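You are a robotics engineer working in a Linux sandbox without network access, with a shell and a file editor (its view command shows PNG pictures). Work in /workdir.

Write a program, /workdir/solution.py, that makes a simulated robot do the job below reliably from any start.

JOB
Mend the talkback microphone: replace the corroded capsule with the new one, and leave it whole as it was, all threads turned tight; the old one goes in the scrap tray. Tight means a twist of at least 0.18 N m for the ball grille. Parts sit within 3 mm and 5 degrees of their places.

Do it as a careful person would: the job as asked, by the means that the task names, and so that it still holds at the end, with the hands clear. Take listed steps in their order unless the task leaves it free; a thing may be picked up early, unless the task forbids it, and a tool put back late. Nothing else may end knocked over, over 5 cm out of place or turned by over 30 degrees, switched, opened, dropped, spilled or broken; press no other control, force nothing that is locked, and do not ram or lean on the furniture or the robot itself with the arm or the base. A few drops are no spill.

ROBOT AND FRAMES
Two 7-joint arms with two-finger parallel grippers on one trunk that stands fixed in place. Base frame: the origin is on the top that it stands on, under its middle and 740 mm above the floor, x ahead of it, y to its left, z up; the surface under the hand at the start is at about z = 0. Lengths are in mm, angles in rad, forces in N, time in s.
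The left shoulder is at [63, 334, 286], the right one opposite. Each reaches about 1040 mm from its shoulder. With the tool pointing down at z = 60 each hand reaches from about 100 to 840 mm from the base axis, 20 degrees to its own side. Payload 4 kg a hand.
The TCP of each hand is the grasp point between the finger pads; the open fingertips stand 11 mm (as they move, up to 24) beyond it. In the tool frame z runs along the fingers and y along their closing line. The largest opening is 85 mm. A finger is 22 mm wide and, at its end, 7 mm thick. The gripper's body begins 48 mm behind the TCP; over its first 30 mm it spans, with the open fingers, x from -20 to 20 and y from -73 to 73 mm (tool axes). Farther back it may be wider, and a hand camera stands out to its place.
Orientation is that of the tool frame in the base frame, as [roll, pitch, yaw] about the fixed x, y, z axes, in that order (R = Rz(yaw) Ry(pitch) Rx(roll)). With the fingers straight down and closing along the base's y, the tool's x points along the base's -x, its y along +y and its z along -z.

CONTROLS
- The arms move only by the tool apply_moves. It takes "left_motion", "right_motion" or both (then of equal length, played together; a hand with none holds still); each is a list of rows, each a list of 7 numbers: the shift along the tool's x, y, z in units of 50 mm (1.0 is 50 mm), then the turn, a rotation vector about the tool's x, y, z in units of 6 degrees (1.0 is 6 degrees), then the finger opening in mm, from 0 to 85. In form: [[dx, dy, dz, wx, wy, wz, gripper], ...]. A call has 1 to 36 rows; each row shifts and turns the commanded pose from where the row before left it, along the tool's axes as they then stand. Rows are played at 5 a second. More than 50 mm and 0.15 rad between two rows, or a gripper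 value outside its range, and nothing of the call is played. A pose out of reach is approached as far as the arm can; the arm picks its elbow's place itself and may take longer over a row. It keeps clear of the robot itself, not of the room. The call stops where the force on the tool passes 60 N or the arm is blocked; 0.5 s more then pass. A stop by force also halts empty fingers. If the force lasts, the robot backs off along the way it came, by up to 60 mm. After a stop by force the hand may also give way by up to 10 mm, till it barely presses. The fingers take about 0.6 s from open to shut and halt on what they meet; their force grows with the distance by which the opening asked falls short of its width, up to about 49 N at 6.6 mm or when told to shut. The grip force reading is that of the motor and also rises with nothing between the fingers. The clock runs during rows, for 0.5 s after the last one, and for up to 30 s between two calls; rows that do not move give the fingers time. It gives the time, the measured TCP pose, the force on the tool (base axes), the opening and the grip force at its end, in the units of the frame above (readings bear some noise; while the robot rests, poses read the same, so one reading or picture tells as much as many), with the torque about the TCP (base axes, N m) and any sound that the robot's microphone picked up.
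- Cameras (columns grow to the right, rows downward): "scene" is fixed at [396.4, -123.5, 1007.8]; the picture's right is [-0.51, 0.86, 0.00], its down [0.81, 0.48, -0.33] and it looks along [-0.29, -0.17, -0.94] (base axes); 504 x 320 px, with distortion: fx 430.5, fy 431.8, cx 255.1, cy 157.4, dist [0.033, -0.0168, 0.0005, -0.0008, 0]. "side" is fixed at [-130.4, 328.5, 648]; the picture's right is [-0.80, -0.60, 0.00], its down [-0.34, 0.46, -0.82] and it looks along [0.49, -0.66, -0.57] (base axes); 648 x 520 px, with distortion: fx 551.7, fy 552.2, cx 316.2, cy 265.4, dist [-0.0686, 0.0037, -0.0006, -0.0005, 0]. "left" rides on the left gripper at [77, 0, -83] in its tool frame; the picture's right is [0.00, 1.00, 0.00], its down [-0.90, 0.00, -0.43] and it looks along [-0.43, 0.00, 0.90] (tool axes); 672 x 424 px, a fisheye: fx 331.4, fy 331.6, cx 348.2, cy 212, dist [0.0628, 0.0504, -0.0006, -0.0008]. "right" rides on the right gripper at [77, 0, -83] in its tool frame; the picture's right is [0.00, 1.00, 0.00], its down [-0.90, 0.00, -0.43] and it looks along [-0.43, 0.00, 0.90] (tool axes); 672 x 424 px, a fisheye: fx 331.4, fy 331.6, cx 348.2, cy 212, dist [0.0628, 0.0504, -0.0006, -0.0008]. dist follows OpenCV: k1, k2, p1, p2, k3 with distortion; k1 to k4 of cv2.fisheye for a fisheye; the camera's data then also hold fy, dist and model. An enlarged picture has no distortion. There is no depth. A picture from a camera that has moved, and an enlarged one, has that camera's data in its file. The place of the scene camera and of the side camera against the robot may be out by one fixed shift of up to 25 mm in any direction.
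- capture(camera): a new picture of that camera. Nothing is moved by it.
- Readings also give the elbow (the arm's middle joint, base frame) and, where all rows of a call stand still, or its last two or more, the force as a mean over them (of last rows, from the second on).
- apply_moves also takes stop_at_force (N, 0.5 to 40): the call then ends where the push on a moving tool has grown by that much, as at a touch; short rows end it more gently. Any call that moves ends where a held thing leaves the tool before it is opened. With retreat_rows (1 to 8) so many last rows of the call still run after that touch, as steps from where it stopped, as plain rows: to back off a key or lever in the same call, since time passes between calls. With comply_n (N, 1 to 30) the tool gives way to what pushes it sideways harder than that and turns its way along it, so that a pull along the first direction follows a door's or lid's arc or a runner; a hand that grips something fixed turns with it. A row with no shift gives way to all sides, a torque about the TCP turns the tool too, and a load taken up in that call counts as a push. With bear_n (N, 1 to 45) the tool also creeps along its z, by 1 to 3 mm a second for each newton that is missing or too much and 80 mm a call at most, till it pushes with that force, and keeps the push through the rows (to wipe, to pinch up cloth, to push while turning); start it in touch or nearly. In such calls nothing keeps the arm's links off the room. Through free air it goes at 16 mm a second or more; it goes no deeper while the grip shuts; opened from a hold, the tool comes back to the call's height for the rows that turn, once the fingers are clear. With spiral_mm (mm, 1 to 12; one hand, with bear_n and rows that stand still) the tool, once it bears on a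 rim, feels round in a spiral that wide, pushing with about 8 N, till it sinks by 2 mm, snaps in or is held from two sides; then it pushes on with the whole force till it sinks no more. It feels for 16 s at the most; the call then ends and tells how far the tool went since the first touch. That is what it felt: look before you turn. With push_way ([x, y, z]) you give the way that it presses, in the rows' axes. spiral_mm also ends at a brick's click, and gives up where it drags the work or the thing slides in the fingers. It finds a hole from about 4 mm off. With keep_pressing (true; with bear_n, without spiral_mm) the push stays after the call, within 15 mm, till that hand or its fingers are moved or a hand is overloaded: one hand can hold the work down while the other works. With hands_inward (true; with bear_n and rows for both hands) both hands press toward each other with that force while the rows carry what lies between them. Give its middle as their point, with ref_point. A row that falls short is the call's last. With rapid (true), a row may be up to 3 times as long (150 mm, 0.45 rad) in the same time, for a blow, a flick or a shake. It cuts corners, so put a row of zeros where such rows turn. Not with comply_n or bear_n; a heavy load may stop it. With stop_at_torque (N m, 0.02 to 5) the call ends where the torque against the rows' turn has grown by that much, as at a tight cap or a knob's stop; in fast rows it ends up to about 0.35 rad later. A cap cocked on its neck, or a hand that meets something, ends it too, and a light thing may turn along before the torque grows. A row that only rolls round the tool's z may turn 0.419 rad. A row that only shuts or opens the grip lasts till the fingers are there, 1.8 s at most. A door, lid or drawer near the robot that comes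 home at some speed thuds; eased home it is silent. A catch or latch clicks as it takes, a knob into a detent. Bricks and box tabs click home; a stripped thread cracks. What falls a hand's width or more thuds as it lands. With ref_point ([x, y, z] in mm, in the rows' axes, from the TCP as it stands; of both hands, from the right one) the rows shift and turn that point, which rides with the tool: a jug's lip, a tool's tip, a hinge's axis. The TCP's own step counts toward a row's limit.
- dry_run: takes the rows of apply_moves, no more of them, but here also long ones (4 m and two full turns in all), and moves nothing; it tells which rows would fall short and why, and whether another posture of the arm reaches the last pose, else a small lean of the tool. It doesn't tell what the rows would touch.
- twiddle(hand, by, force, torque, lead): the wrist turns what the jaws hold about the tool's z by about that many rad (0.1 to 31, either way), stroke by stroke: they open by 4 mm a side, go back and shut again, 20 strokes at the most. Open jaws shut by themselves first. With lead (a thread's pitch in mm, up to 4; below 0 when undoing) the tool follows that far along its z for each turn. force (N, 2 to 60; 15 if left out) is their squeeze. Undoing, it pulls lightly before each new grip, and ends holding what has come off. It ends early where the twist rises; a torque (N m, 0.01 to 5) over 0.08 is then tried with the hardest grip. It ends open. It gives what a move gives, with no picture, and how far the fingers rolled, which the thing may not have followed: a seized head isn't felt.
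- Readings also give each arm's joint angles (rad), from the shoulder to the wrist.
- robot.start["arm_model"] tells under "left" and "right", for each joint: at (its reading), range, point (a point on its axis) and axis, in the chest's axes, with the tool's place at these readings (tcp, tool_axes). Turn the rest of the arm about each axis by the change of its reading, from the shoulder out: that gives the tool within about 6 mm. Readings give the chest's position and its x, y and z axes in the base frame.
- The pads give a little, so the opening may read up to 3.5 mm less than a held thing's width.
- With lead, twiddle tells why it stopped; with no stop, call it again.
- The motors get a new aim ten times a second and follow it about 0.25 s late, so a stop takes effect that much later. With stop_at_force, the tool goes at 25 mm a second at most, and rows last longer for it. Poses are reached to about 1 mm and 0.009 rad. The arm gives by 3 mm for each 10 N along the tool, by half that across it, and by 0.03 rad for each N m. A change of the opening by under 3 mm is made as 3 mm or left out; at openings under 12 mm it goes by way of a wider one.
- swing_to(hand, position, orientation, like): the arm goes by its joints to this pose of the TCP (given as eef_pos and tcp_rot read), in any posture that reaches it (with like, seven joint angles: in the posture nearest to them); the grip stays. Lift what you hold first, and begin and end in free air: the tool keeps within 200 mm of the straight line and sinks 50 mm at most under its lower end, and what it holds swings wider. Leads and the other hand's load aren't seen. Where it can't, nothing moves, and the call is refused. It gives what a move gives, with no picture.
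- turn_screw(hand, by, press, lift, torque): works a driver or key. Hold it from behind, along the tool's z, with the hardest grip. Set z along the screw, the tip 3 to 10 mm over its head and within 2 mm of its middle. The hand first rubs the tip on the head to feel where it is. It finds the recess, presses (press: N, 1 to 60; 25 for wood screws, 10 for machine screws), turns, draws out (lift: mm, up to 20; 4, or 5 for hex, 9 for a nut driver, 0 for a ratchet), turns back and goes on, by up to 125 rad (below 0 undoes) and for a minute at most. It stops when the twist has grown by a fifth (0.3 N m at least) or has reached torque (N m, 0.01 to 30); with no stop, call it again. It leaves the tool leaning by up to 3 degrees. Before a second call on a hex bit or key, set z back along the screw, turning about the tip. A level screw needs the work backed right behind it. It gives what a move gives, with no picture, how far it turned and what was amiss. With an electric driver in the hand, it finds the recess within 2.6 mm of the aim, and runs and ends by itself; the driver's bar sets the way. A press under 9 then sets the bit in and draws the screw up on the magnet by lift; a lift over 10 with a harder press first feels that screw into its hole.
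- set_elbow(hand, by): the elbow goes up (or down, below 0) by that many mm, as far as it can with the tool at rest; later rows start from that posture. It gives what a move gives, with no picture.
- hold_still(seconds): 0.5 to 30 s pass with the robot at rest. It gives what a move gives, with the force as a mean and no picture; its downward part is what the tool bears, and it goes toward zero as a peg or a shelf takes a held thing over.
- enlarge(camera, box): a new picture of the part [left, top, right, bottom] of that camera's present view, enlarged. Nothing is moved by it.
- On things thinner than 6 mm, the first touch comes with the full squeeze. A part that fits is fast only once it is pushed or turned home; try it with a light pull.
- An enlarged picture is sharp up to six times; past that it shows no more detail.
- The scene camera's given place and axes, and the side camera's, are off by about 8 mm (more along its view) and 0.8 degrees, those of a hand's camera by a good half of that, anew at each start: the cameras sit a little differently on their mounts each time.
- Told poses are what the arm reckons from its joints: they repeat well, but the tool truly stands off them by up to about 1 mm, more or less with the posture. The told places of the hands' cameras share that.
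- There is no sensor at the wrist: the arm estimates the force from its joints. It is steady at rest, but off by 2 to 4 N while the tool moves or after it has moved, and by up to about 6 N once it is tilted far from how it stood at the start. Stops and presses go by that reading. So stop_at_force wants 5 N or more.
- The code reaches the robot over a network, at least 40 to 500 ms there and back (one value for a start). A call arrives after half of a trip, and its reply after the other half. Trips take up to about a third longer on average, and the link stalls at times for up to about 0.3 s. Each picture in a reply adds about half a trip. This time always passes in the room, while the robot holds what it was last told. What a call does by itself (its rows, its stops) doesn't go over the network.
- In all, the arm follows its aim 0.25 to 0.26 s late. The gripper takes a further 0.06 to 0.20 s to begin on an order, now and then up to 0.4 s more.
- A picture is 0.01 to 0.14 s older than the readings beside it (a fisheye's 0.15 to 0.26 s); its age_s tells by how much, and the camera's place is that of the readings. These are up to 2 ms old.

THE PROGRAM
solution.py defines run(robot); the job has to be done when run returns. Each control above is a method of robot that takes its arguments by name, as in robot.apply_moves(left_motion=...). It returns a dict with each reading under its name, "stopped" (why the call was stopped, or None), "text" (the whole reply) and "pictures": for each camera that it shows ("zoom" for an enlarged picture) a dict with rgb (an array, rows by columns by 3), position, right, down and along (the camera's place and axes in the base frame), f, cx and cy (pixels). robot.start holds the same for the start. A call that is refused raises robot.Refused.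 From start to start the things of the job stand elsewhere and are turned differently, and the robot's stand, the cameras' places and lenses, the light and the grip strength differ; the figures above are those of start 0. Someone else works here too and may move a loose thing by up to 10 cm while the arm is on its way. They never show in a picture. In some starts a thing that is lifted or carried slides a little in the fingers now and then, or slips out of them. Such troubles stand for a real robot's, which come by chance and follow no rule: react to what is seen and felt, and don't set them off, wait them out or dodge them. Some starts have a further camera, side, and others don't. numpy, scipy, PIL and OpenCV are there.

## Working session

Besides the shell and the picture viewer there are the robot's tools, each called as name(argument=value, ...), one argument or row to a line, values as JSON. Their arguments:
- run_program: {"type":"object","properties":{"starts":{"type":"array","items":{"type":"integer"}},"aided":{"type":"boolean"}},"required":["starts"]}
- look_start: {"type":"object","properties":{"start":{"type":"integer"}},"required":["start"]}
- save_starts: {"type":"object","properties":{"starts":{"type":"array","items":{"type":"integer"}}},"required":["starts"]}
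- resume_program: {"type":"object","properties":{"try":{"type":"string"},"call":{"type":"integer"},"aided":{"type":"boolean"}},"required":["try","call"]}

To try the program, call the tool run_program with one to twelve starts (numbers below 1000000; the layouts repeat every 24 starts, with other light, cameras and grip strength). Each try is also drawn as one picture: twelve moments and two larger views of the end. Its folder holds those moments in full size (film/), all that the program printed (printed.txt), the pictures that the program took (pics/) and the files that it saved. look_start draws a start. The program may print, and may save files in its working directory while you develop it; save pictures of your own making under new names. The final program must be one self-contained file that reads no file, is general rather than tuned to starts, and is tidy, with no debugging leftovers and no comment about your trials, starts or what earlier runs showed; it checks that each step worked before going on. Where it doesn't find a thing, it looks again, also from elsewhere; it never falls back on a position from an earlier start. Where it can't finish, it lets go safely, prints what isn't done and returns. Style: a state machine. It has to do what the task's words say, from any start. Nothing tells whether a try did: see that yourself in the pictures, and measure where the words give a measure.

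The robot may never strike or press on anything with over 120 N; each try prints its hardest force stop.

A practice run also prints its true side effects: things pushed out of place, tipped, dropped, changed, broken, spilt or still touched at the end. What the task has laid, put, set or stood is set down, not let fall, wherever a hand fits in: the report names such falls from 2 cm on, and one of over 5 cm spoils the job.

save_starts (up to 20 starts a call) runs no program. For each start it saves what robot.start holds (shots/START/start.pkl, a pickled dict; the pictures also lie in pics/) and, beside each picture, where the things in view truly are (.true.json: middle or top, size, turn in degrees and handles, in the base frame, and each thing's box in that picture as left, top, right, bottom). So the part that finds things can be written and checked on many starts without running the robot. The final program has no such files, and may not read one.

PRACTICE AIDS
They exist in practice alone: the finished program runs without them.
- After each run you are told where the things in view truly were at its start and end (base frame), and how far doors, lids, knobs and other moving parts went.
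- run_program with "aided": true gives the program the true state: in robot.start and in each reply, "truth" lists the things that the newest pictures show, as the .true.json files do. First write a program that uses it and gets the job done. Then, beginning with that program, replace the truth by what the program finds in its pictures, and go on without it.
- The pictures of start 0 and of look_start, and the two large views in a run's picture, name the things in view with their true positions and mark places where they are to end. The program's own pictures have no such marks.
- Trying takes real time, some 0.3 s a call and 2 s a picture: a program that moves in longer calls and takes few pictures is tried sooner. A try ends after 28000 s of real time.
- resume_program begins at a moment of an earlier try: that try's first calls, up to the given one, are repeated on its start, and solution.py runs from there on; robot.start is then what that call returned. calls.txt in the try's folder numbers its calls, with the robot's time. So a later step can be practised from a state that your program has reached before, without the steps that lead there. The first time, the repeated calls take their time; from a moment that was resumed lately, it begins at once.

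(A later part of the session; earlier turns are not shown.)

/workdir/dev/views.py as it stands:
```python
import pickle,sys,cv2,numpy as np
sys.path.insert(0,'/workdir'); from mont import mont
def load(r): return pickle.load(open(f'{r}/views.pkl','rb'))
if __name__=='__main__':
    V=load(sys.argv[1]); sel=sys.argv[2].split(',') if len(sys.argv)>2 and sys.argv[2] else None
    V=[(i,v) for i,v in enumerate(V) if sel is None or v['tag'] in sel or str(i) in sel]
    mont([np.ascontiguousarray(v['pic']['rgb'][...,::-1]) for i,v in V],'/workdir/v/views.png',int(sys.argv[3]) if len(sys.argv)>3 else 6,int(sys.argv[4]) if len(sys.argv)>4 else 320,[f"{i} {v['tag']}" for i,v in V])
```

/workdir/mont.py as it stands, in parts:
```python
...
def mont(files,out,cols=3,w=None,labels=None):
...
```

```bash
cd /workdir && for r in runs/017_*; do echo $r; grep -hE "IN HAND|PULL|PRESS|break|sink|grip [0-9]" $r/printed.txt | sed -E 's/ball grille|corroded capsule|new capsule//; s/IN HAND//; s/\(\[[^)]*\) \(\[[^)]*\)//; s/ +/ /g' | cut -c1-105 | grep -v " grip " | tr '\n' '|'; echo; done
```

```text
runs/017_start13
 60.1 break [ 0.8 -1.4 5.7] [ 0.21 0.11 0. -0.12 -0.07 0. 0.06 -0.05] | 120.0 grille held [ 0.11 -0.36 3.9 ] 22.0 0 w 51.6 | 124.0 grille held 2 [ 0.9 -0.39 3.8 ] 40.0 0 w 51.6 | 160.2 PULL peak 18.709999999999997 None|
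runs/017_start24
 70.9 break [0.9 4.7 6.5] [0.24 0.17 0.15 0.12 0.17 0.17 0.02 0. ] | 135.0 grille held [-0.55 0.33 4.6 ] 23.0 0 w 52.1 | 142.0 grille held 2 [ 0.14 -0.42 5.5 ] -31.0 0 w 50.8 | 175.0 PULL peak 14.2 pop| 181.8 tray [ 0.51 -0.46 17.76] -114.0 24 w 22.9 pop| 280.3 insert wide [-8.3 -0.16 14.84] 74.0 89 w 32.9 | 358.7 PRESS [-3.43 -3.06 39.2 ] 182.4 None| 373.7 sink 60 ([120.0, -220.0, 28.0], -31.0, 0)| 374.8 sink 30 ([120.0, -220.0, 28.0], -31.0, 0)| 381.2 grille held 3 [ 0.35 -0.17 13.5 ] -31.0 1 w 52.4 | 389.3 closing [ 0.99 -0.12 12.4 ] -29.0 0 w 50.8 |
runs/017_start25
 59.1 break [0.4 1.2 5.6] [ 0.09 -0.05 -0.21 -0.29 -0.4 -0.35 -0.36 -0.36] | 117.7 grille held [1.04 0.76 3.8 ] 23.0 0 w 50.8 | 121.6 grille held 2 [0.5 0.21 4.4 ] 44.0 0 w 50.8 | 149.5 PULL peak 12.02 pop| 156.0 tray [ 0.07 0.59 17.9 ] -75.0 0 w 22.0 pop| 198.7 insert wide [-7.29 0.08 14.51] 77.0 1 w 22.8 | 229.5 PRESS [-5.55 3.52 15.94] 186.2 snap| 248.0 sink 60 ([119.0, 179.0, 28.0], 45.0, 0)| 249.2 sink 30 ([119.0, 179.0, 28.0], 45.0, 0)| 254.5 grille held 3 [0.11 0.04 7.5 ] 45.0 0 w 52.4 snap| 259.1 closing [-0.32 -0. 7.6 ] 30.0 0 w 52.4 |
runs/017_start26
 71.1 break [-0.6 1.4 6.1] [ 0.23 0.03 0.05 0.02 0.04 -0.09 -0.16 0.04] | 156.2 grille held [0.93 0. 4.3 ] -36.0 0 w 50.9 | 161.4 grille held 2 [1.02 0.31 3.9 ] -16.0 1 w 50.9 | 194.1 PULL peak 5.550000000000001 pop| 202.2 tray [-0.83 0.42 17.3 ] -104.0 0 w 22.3 pop| 298.2 insert wide [-6.8 1.29 19.37] 76.0 90 w 32.9 | 347.6 PRESS [-12.84 12.44 54. ] 182.1 None| 369.1 sink 60 ([100.0, 247.0, 28.0], -18.0, 0)| 370.2 sink 30 ([100.0, 247.0, 28.0], -18.0, 0)|
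runs/017_start28
 62.8 break [ 1.3 -0.9 8. ] [ 0.29 0.2 0.13 0.17 0.06 0.06 -0.01 -0.01] | 124.9 grille held [-0.6 -0.22 5.3 ] 23.0 0 w 50.8 | 129.1 grille held 2 [ 0.82 -0.3 4.6 ] 44.0 0 w 50.8 | 158.4 PULL peak 11.700000000000001 pop| 165.4 tray [-0.1 0.06 17.9 ] -105.0 0 w 22.0 pop|
runs/017_start30
 62.4 break [ 1.2 -1.5 8.8] [0.39 0.25 0.23 0.19 0.08 0.1 0.05 0.15] | 122.6 grille held [0.88 0.47 4.2 ] 23.0 0 w 52.4 | 128.5 grille held 2 [ 1.13 -0.15 4.4 ] -14.0 0 w 52.4 | 158.8 PULL peak 11.260000000000002 pop| 165.6 tray [-0.36 0.19 17.6 ] -75.0 1 w 21.9 pop| 322.8 insert wide [-1079.44 -739.23 4.38] 92.0 90 w 0.0 thud, thud, thud|
runs/017_start34
 64.3 break [-2. -1.2 8.6] [0.3 0.3 0.17 0.11 0.05 0.01 0.14 0.04] | 126.2 grille held [ 0.35 -0.54 4.7 ] 23.0 0 w 52.4 | 132.9 grille held 2 [-0.07 -0.08 4.5 ] -15.0 0 w 52.4 | 164.4 PULL peak 11.16 pop| 171.4 tray [-0.45 -0.55 18.9 ] -75.0 1 w 22.1 pop| 256.8 insert wide [-5.87 -0.28 19.74] -75.0 90 w 32.9 | 330.1 PRESS [-8.33 3.65 48.48] 182.3 None| 345.8 sink 60 ([301.0, -81.0, 28.0], -15.0, 0)| 346.8 sink 30 ([301.0, -81.0, 28.0], -15.0, 0)| 353.0 grille held 3 [0.27 0.26 7.5 ] -15.0 0 w 52.4 | 359.2 closing [ 0.72 -0.81 7.9 ] 15.0 0 w 52.4 |
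runs/017_start35
 71.8 break [-0.5 -0.7 7. ] [0.39 0.25 0.09 0.13 0.19 0.16 0.15 0.07] | 137.7 grille held [ 0.5 -0.39 4.6 ] 23.0 0 w 50.9 | 144.0 grille held 2 [-0.22 -0.2 4.9 ] -1.0 0 w 50.9 | 173.9 PULL peak 4.68 pop| 182.0 tray [ 0.16 0.19 18.9 ] -120.0 1 w 22.8 pop|
```

```bash
cd /workdir && python3 - <<'EOF'
import sys,glob; sys.path[:0]=['dev','.']
from views import *
ims=[];labs=[]
for r in sorted(glob.glob('runs/017_*'))+['runs/014_start5']:
    V=load(r)
    s=[v for v in V if v['tag']=='survey']
    v=s[1] if '24' in r else s[0]
    ims.append(np.ascontiguousarray(v['pic']['rgb'][...,::-1])); labs.append(r[5:]+' '+v['hand'])
mont(ims,'v/views.png',3,672,labs)
EOF
```

```text
(no output)
```

View /workdir/v/views.png

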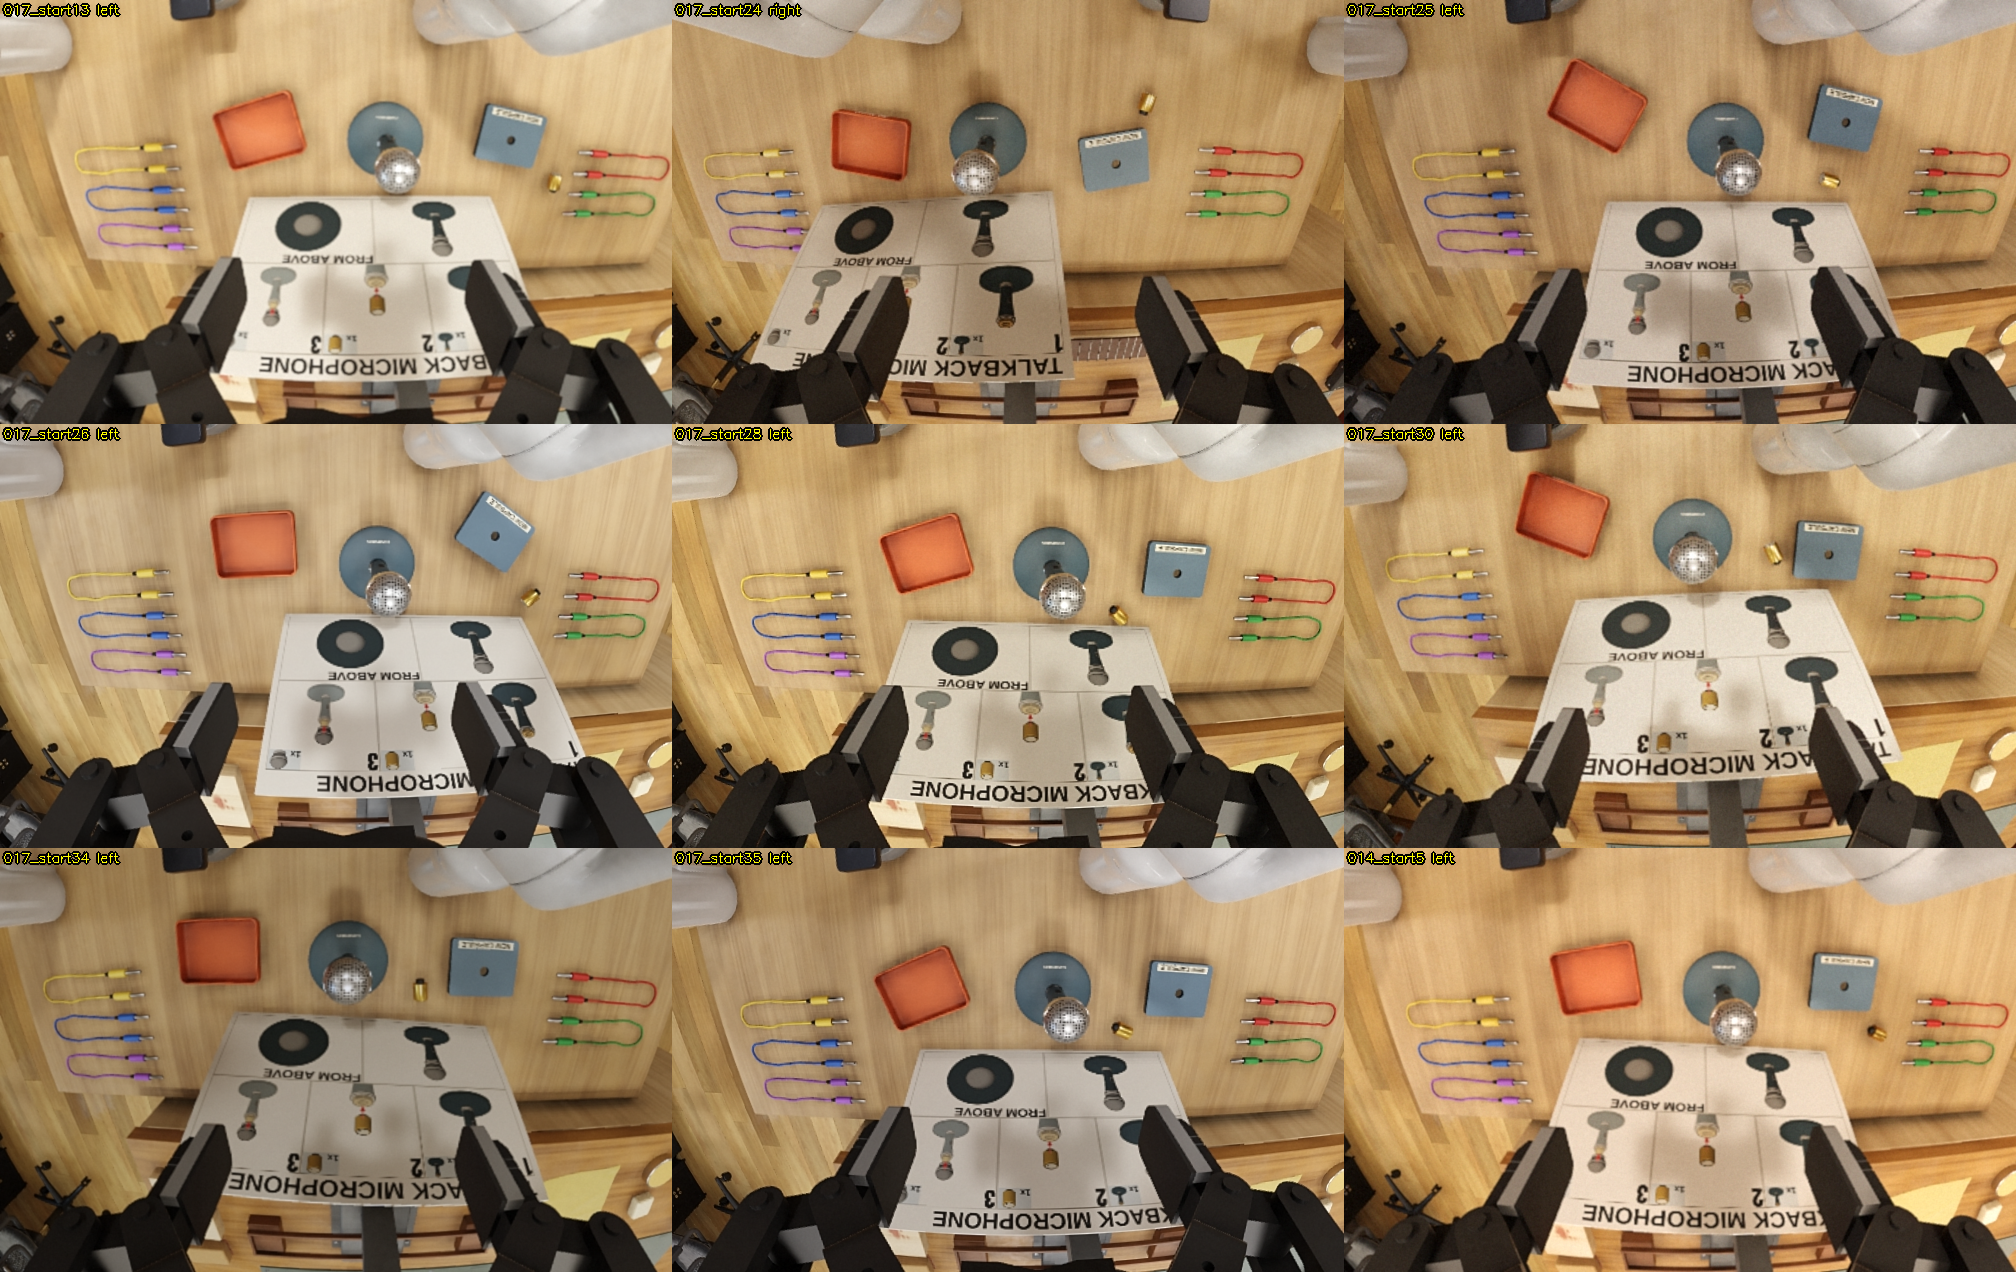

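```bash
cd /workdir && ls && ls src dev runs && wc -l src/* dev/* && cat src/10_head.py src/20_kin.py
```

```text
dev
mont.py
pics
runs
shots
solution.py
src
start0
tab.py
v
dev:
aided_job.py
e1.py
e2.py
e3.py
e4.py
e5.py
e6.py
e7.py
geo.py
geo2.py
geo3.py
mk_aided.sh
mock.py
model5.py
ov.py
pr.sh
views.py
xlib.py

runs:
004_start3
005_start3
006_start3
007_start3
008_start3
009_start3
010_start3
011_start3
012_start3
013_start5
014_start5
015_start5
016_start5
017_start13
017_start24
017_start25
017_start26
017_start28
017_start30
017_start34
017_start35

src:
10_head.py
20_kin.py
30_arm.py
   56 src/10_head.py
  206 src/20_kin.py
  161 src/30_arm.py
  355 dev/aided_job.py
   18 dev/e1.py
   22 dev/e2.py
   27 dev/e3.py
   19 dev/e4.py
   23 dev/e5.py
   14 dev/e6.py
   31 dev/e7.py
   16 dev/geo.py
   14 dev/geo2.py
   12 dev/geo3.py
    1 dev/mk_aided.sh
   64 dev/mock.py
    1 dev/model5.py
   18 dev/ov.py
    1 dev/pr.sh
    7 dev/views.py
   58 dev/xlib.py
 1124 total
"""Replace the corroded capsule of the talkback microphone.

Lengths are in mm, angles in rad and forces in N, all in the robot's base frame.
"""
import math
from dataclasses import dataclass

import cv2
import numpy as np
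from scipy.ndimage import map_coordinates
from scipy.optimize import least_squares
from scipy.spatial.distance import cdist
from scipy.spatial.transform import Rotation

HANDS = ("left", "right")
UP = np.array([0.0, 0.0, 1.0])
DOWN = np.diag([-1.0, 1.0, -1.0])  # fingers down, closing along y, camera toward the robot

# The microphone, as heights over the bench and radii.
BASE_R, BASE_H = 60.0, 10.0
BOSS_Z, BOSS_R, SOCKET_R = 136.0, 15.0, 7.0
GRILLE_SEAT_Z, GRILLE_H, BALL_UP, BAND_R = 128.0, 56.0, 30.0, 26.5
THREAD_PITCH, THREAD_DEPTH = 1.0, 3.0
# A capsule: a body with a face at one end and a stub at the other.
CAPSULE_R, BODY_H, STUB_H, STUB_R, FACE_R = 11.5, 26.0, 7.0, 6.8, 9.5
CAPSULE_TOP_Z = BOSS_Z + BODY_H
TRAY_SIZE, TRAY_FLOOR = (130.0, 100.0, 25.0), 4.0
BOARD_SIZE = (110.0, 90.0, 14.0)
LEAFLET_W, LEAFLET_H, LEAFLET_D, LEAFLET_LEAN = 420.0, 287.0, 145.0, math.radians(20)


class Trouble(Exception):
    """A step did not work out; the state machine looks again and decides."""


def unit(v):
    return v / np.linalg.norm(v, axis=-1, keepdims=True)


def turn(axis, angle):
    """Rotation matrices about one unit axis, for one angle or an array of them."""
    k = np.cross(np.eye(3), axis)
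    angle = np.asarray(angle, float)[..., None, None]
    return np.eye(3) + np.sin(angle) * k + (1 - np.cos(angle)) * (k @ k)


def heading(angle):
    return np.array([math.cos(angle), math.sin(angle), 0.0])


def wrap(angle):
    return (angle + math.pi) % (2 * math.pi) - math.pi


def at_height(point, z):
    return np.array([point[0], point[1], z], float)


# ---------------------------------------------------------------- arms and the space round them

NO_LOAD = np.zeros((0, 4))


def finger_reach(opening):
    """How far the fingertips stand beyond the TCP at this opening."""
    return math.sqrt(57.5 ** 2 - (opening / 2 - 5.7) ** 2) - 33.0


def hand_balls(opening):
    """The hand, as balls (x, y, z, radius) in the tool frame."""
    y, tip = opening / 2, finger_reach(opening)
    finger = [(8, y + 3.5, tip - 3.5, 4), (0, y + 3.5, tip - 3.5, 4), (7, y + 5, tip - 12, 6),
              (5, y + 7, tip - 23, 8), (5, y + 9, tip - 35, 10), (8, y + 19, tip - 50, 13),
              (8, (y + 72) / 2, tip / 2 - 60, 13), (8, 54, -74, 13), (0, 24, -68, 21)]
    balls = {(sx * x, sy * y, z, r) for x, y, z, r in finger for sx in (-1, 1) for sy in (-1, 1)}
    rest = [(0, 0, -95, 40), (0, 0, -130, 42), (0, 0, -170, 47), (0, 0, -215, 47), (0, 0, -260, 50),
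            (55, 0, -98, 16), (84, 0, -97, 27), (58, 24, -160, 28), (58, -24, -160, 28)]
    return np.array(sorted(balls) + rest, float)


class Kinematics:
    """Forward and inverse kinematics of one arm, for many postures at once."""

    def __init__(self, model, chest):
        axes, points = unit(np.array(model["axis"], float)), np.array(model["point"]) + chest
        rot, shift = np.eye(3), np.zeros(3)
        self.axes, self.points = np.zeros((7, 3)), np.zeros((7, 3))
        for i in range(7):
            self.axes[i], self.points[i] = rot @ axes[i], rot @ points[i] + shift
            back = turn(axes[i], -model["at"][i])
            shift, rot = shift + rot @ (points[i] - back @ points[i]), rot @ back
        self.tcp = rot @ (np.array(model["tcp"]) + chest) + shift
        self.tool = Rotation.from_matrix(rot @ np.array(model["tool_axes"]).T).as_matrix()
        self.low, self.high = np.array(model["range"], float).T
        self.shoulder = at_height(self.points[0], self.points[1, 2])
        self.column = pillar(self.shoulder, 52, self.shoulder[2] + 50)
        self.upper, self.fore, self.hand = np.diff([*self.points[1::2, 2], self.tcp[2]])

    def forward(self, q):
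        """Joint points, joint axes, TCP and tool axes for postures q (n by 7)."""
        rot, shift = np.broadcast_to(np.eye(3), (len(q), 3, 3)), np.zeros((len(q), 3))
        points, axes = [], []
        for i in range(7):
            points.append(rot @ self.points[i] + shift)
            axes.append(rot @ self.axes[i])
            rot = rot @ turn(self.axes[i], q[:, i])
            shift = points[-1] - rot @ self.points[i]
        return np.stack(points, 1), np.stack(axes, 1), rot @ self.tcp + shift, rot @ self.tool

    def follow(self, q, pos, rot, steps=5):
        """The postures nearest to q that reach the poses, and whether they do."""
        for step in range(steps + 1):
            points, axes, tcp, tool = self.forward(q)
            twist = Rotation.from_matrix(rot @ tool.transpose(0, 2, 1)).as_rotvec()
            error = np.concatenate([(pos - tcp) / 300, twist], 1)
            if step == steps:
                return q, np.abs(error).max(1) < 3e-3
            jac = np.concatenate([np.cross(axes, tcp[:, None] - points) / 300, axes], 2)
            gram = jac.transpose(0, 2, 1) @ jac + 1e-3 * np.eye(6)
            q = q + np.clip((jac @ np.linalg.solve(gram, error[..., None]))[..., 0], -0.4, 0.4)

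    def postures(self, pos, rot):
        """Postures for many poses: the index of the pose, the posture, the elbow's swivel."""
        swivels = np.radians(np.arange(-100, 101, 20))
        line = pos - self.hand * rot[:, :, 2] - self.shoulder
        span = np.linalg.norm(line, axis=1)
        bend = (span ** 2 - self.upper ** 2 - self.fore ** 2) / (2 * self.upper * self.fore)
        index = np.repeat(np.flatnonzero(np.abs(bend) < 0.99), len(swivels))
        swivel = np.resize(swivels, len(index))
        line, span, bend = line[index], span[index, None], np.arccos(bend[index])
        along = line / span
        side = unit(np.cross(UP, along) + [1e-9, 0, 0])
        out = np.cos(swivel)[:, None] * np.cross(along, side) + np.sin(swivel)[:, None] * side
        run = (self.upper ** 2 - self.fore ** 2 + span ** 2) / (2 * span)
        upper = unit(run * along + np.sqrt(self.upper ** 2 - run ** 2) * out)
        hinge = unit(np.cross(upper, line))
        elbow = np.stack([np.cross(hinge, upper), hinge, upper], 2)
        wrist = (elbow @ turn(np.eye(3)[1], bend)).transpose(0, 2, 1) @ rot[index] @ self.tool.T

        def euler(m, sign):
            return np.stack([np.arctan2(sign * m[:, 1, 2], sign * m[:, 0, 2]),
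                             sign * np.arccos(np.clip(m[:, 2, 2], -1, 1)),
                             np.arctan2(sign * m[:, 2, 1], -sign * m[:, 2, 0])], 1)

        q = np.concatenate([np.column_stack([euler(elbow, a), bend, euler(wrist, b)])
                            for a in (1, -1) for b in (1, -1)]) * np.sign(self.axes.sum(1))
        keep = self.slack(q) > 0.05
        return np.tile(index, 4)[keep], q[keep], np.tile(swivel, 4)[keep]

    def slack(self, q):
        """The least distance of any joint from the end of its range."""
        return np.minimum(q - self.low, self.high - q).min(-1)

    def balls(self, q, hand):
        """Middles (n by k by 3) and radii of the balls that cover the arm and the hand."""
        points, _, tcp, tool = self.forward(q)
        shoulder, elbow, wrist = points[:, 1], points[:, 3], points[:, 5]
        links = [shoulder + (elbow - shoulder) * t for t in (0.25, 0.45, 0.65, 0.83, 1.0)]
        links += [elbow + (wrist - elbow) * t for t in (0.2, 0.4, 0.6, 0.8, 1.0)]
        radii = [60, 52, 52, 62, 72, 60, 48, 44, 52, 58]
        middles = np.concatenate([np.stack(links, 1), place_balls(hand, tcp, tool)], 1)
        return middles, np.concatenate([radii, hand[:, 3]])


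def place_balls(hand, pos, rot):
    return pos[:, None] + hand[:, :3] @ rot.transpose(0, 2, 1)


def pillar(middle, radius, top):
    """An obstacle is a function from points to their distance from it. This one is upright."""
    def distance(p):
        side = np.hypot(p[..., 0] - middle[0], p[..., 1] - middle[1]) - radius
        return np.maximum(side, p[..., 2] - top)
    return distance


def block(middle, yaw, size):
    def distance(p):
        local = np.abs((p - at_height(middle, 0)) @ turn(UP, yaw))
        return (local - [size[0] / 2, size[1] / 2, size[2]]).max(-1)
    return distance


def rod(start, end, radius):
    start, line = np.array(start, float), np.subtract(end, start)

    def distance(p):
        share = np.clip(((p - start) * line).sum(-1) / (line * line).sum(-1), 0, 1)
        return np.linalg.norm(p - start - share[..., None] * line, axis=-1) - radius
    return distance


def beads(middles, radii):
    def distance(p):
        return (cdist(p.reshape(-1, 3), middles) - radii).min(-1).reshape(p.shape[:-1])
    return distance


def leaflet_and_beyond(foot, yaw):
    """The leaning leaflet (foot: middle of its lower edge) and the workbench behind it."""
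    def distance(p):
        x, y, z = np.moveaxis((p - at_height(foot, 0)) @ turn(UP, yaw), -1, 0)
        face = z * math.sin(LEAFLET_LEAN) - x * math.cos(LEAFLET_LEAN)
        sheet = np.maximum(np.maximum(face, np.abs(y) - LEAFLET_W / 2), z - LEAFLET_H)
        bench = np.maximum(LEAFLET_D - 25 - x, z - 190)
        return np.minimum(np.minimum(sheet, bench), np.maximum(LEAFLET_D + 110 - x, z - 620))
    return distance


def bench_top(p):
    return p[..., 2]


TRUNK = [pillar((0, 0), 55, 100), block((-18, 0), 0, (195, 56, 130)),
         rod((-17, 0, 120), (-190, 0, 800), 30)]


def clearance(middles, radii, obstacles):
    """The least gap between each set of balls and the obstacles."""
    return np.min([(obstacle(middles) - radii).min(-1) for obstacle in obstacles], axis=0)


def find_path(start, goal, free, low, high, rng):
    """A short chain of postures between two, found by growing two trees toward each other."""
    def passable(a, b):
        return free(np.linspace(a, b, 3 + int(np.abs(a - b).max() / 0.03))).all()

    def grow(tree, target):
        """Extend the tree toward the target as far as the way is free."""
        near = min(tree, key=lambda chain: np.abs(chain[-1] - target).sum())
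        steps = np.linspace(near[-1], target, 3 + int(np.abs(near[-1] - target).max() / 0.03))
        count = np.argmin(np.append(free(steps), False))
        if count < len(steps):
            count -= 2
        if count > 2:
            tree.append(near + [steps[count - 1]])
        return tree[-1], count == len(steps)

    if passable(start, goal):
        return [start, goal]
    trees = [[[start]], [[goal]]]
    for attempt in range(300):
        mine, other = trees[attempt % 2], trees[1 - attempt % 2]
        middle = start + (goal - start) * rng.random()
        chain, _ = grow(mine, np.clip(middle + rng.normal(0, 0.3 + attempt / 200, 7), low, high))
        rest, joined = grow(other, chain[-1])
        if joined:
            path = (chain + rest[-2::-1])[::1 - 2 * (attempt % 2)]
            for _ in range(40):
                if len(path) > 2:
                    i, j = sorted(rng.choice(len(path) - 1, 2, replace=False))
                    a, b = (path[k] + (path[k + 1] - path[k]) * rng.random() for k in (i, j))
                    if passable(a, b):
                        path = path[:i + 1] + [a, b] + path[j + 1:]
            short = [start]
            while len(path) > 1:
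                last = next((k for k in range(len(path) - 1, 1, -1)
                             if passable(path[0], path[k])), 1)
                path = path[last:]
                short.append(path[0])
            return short
    return None
```

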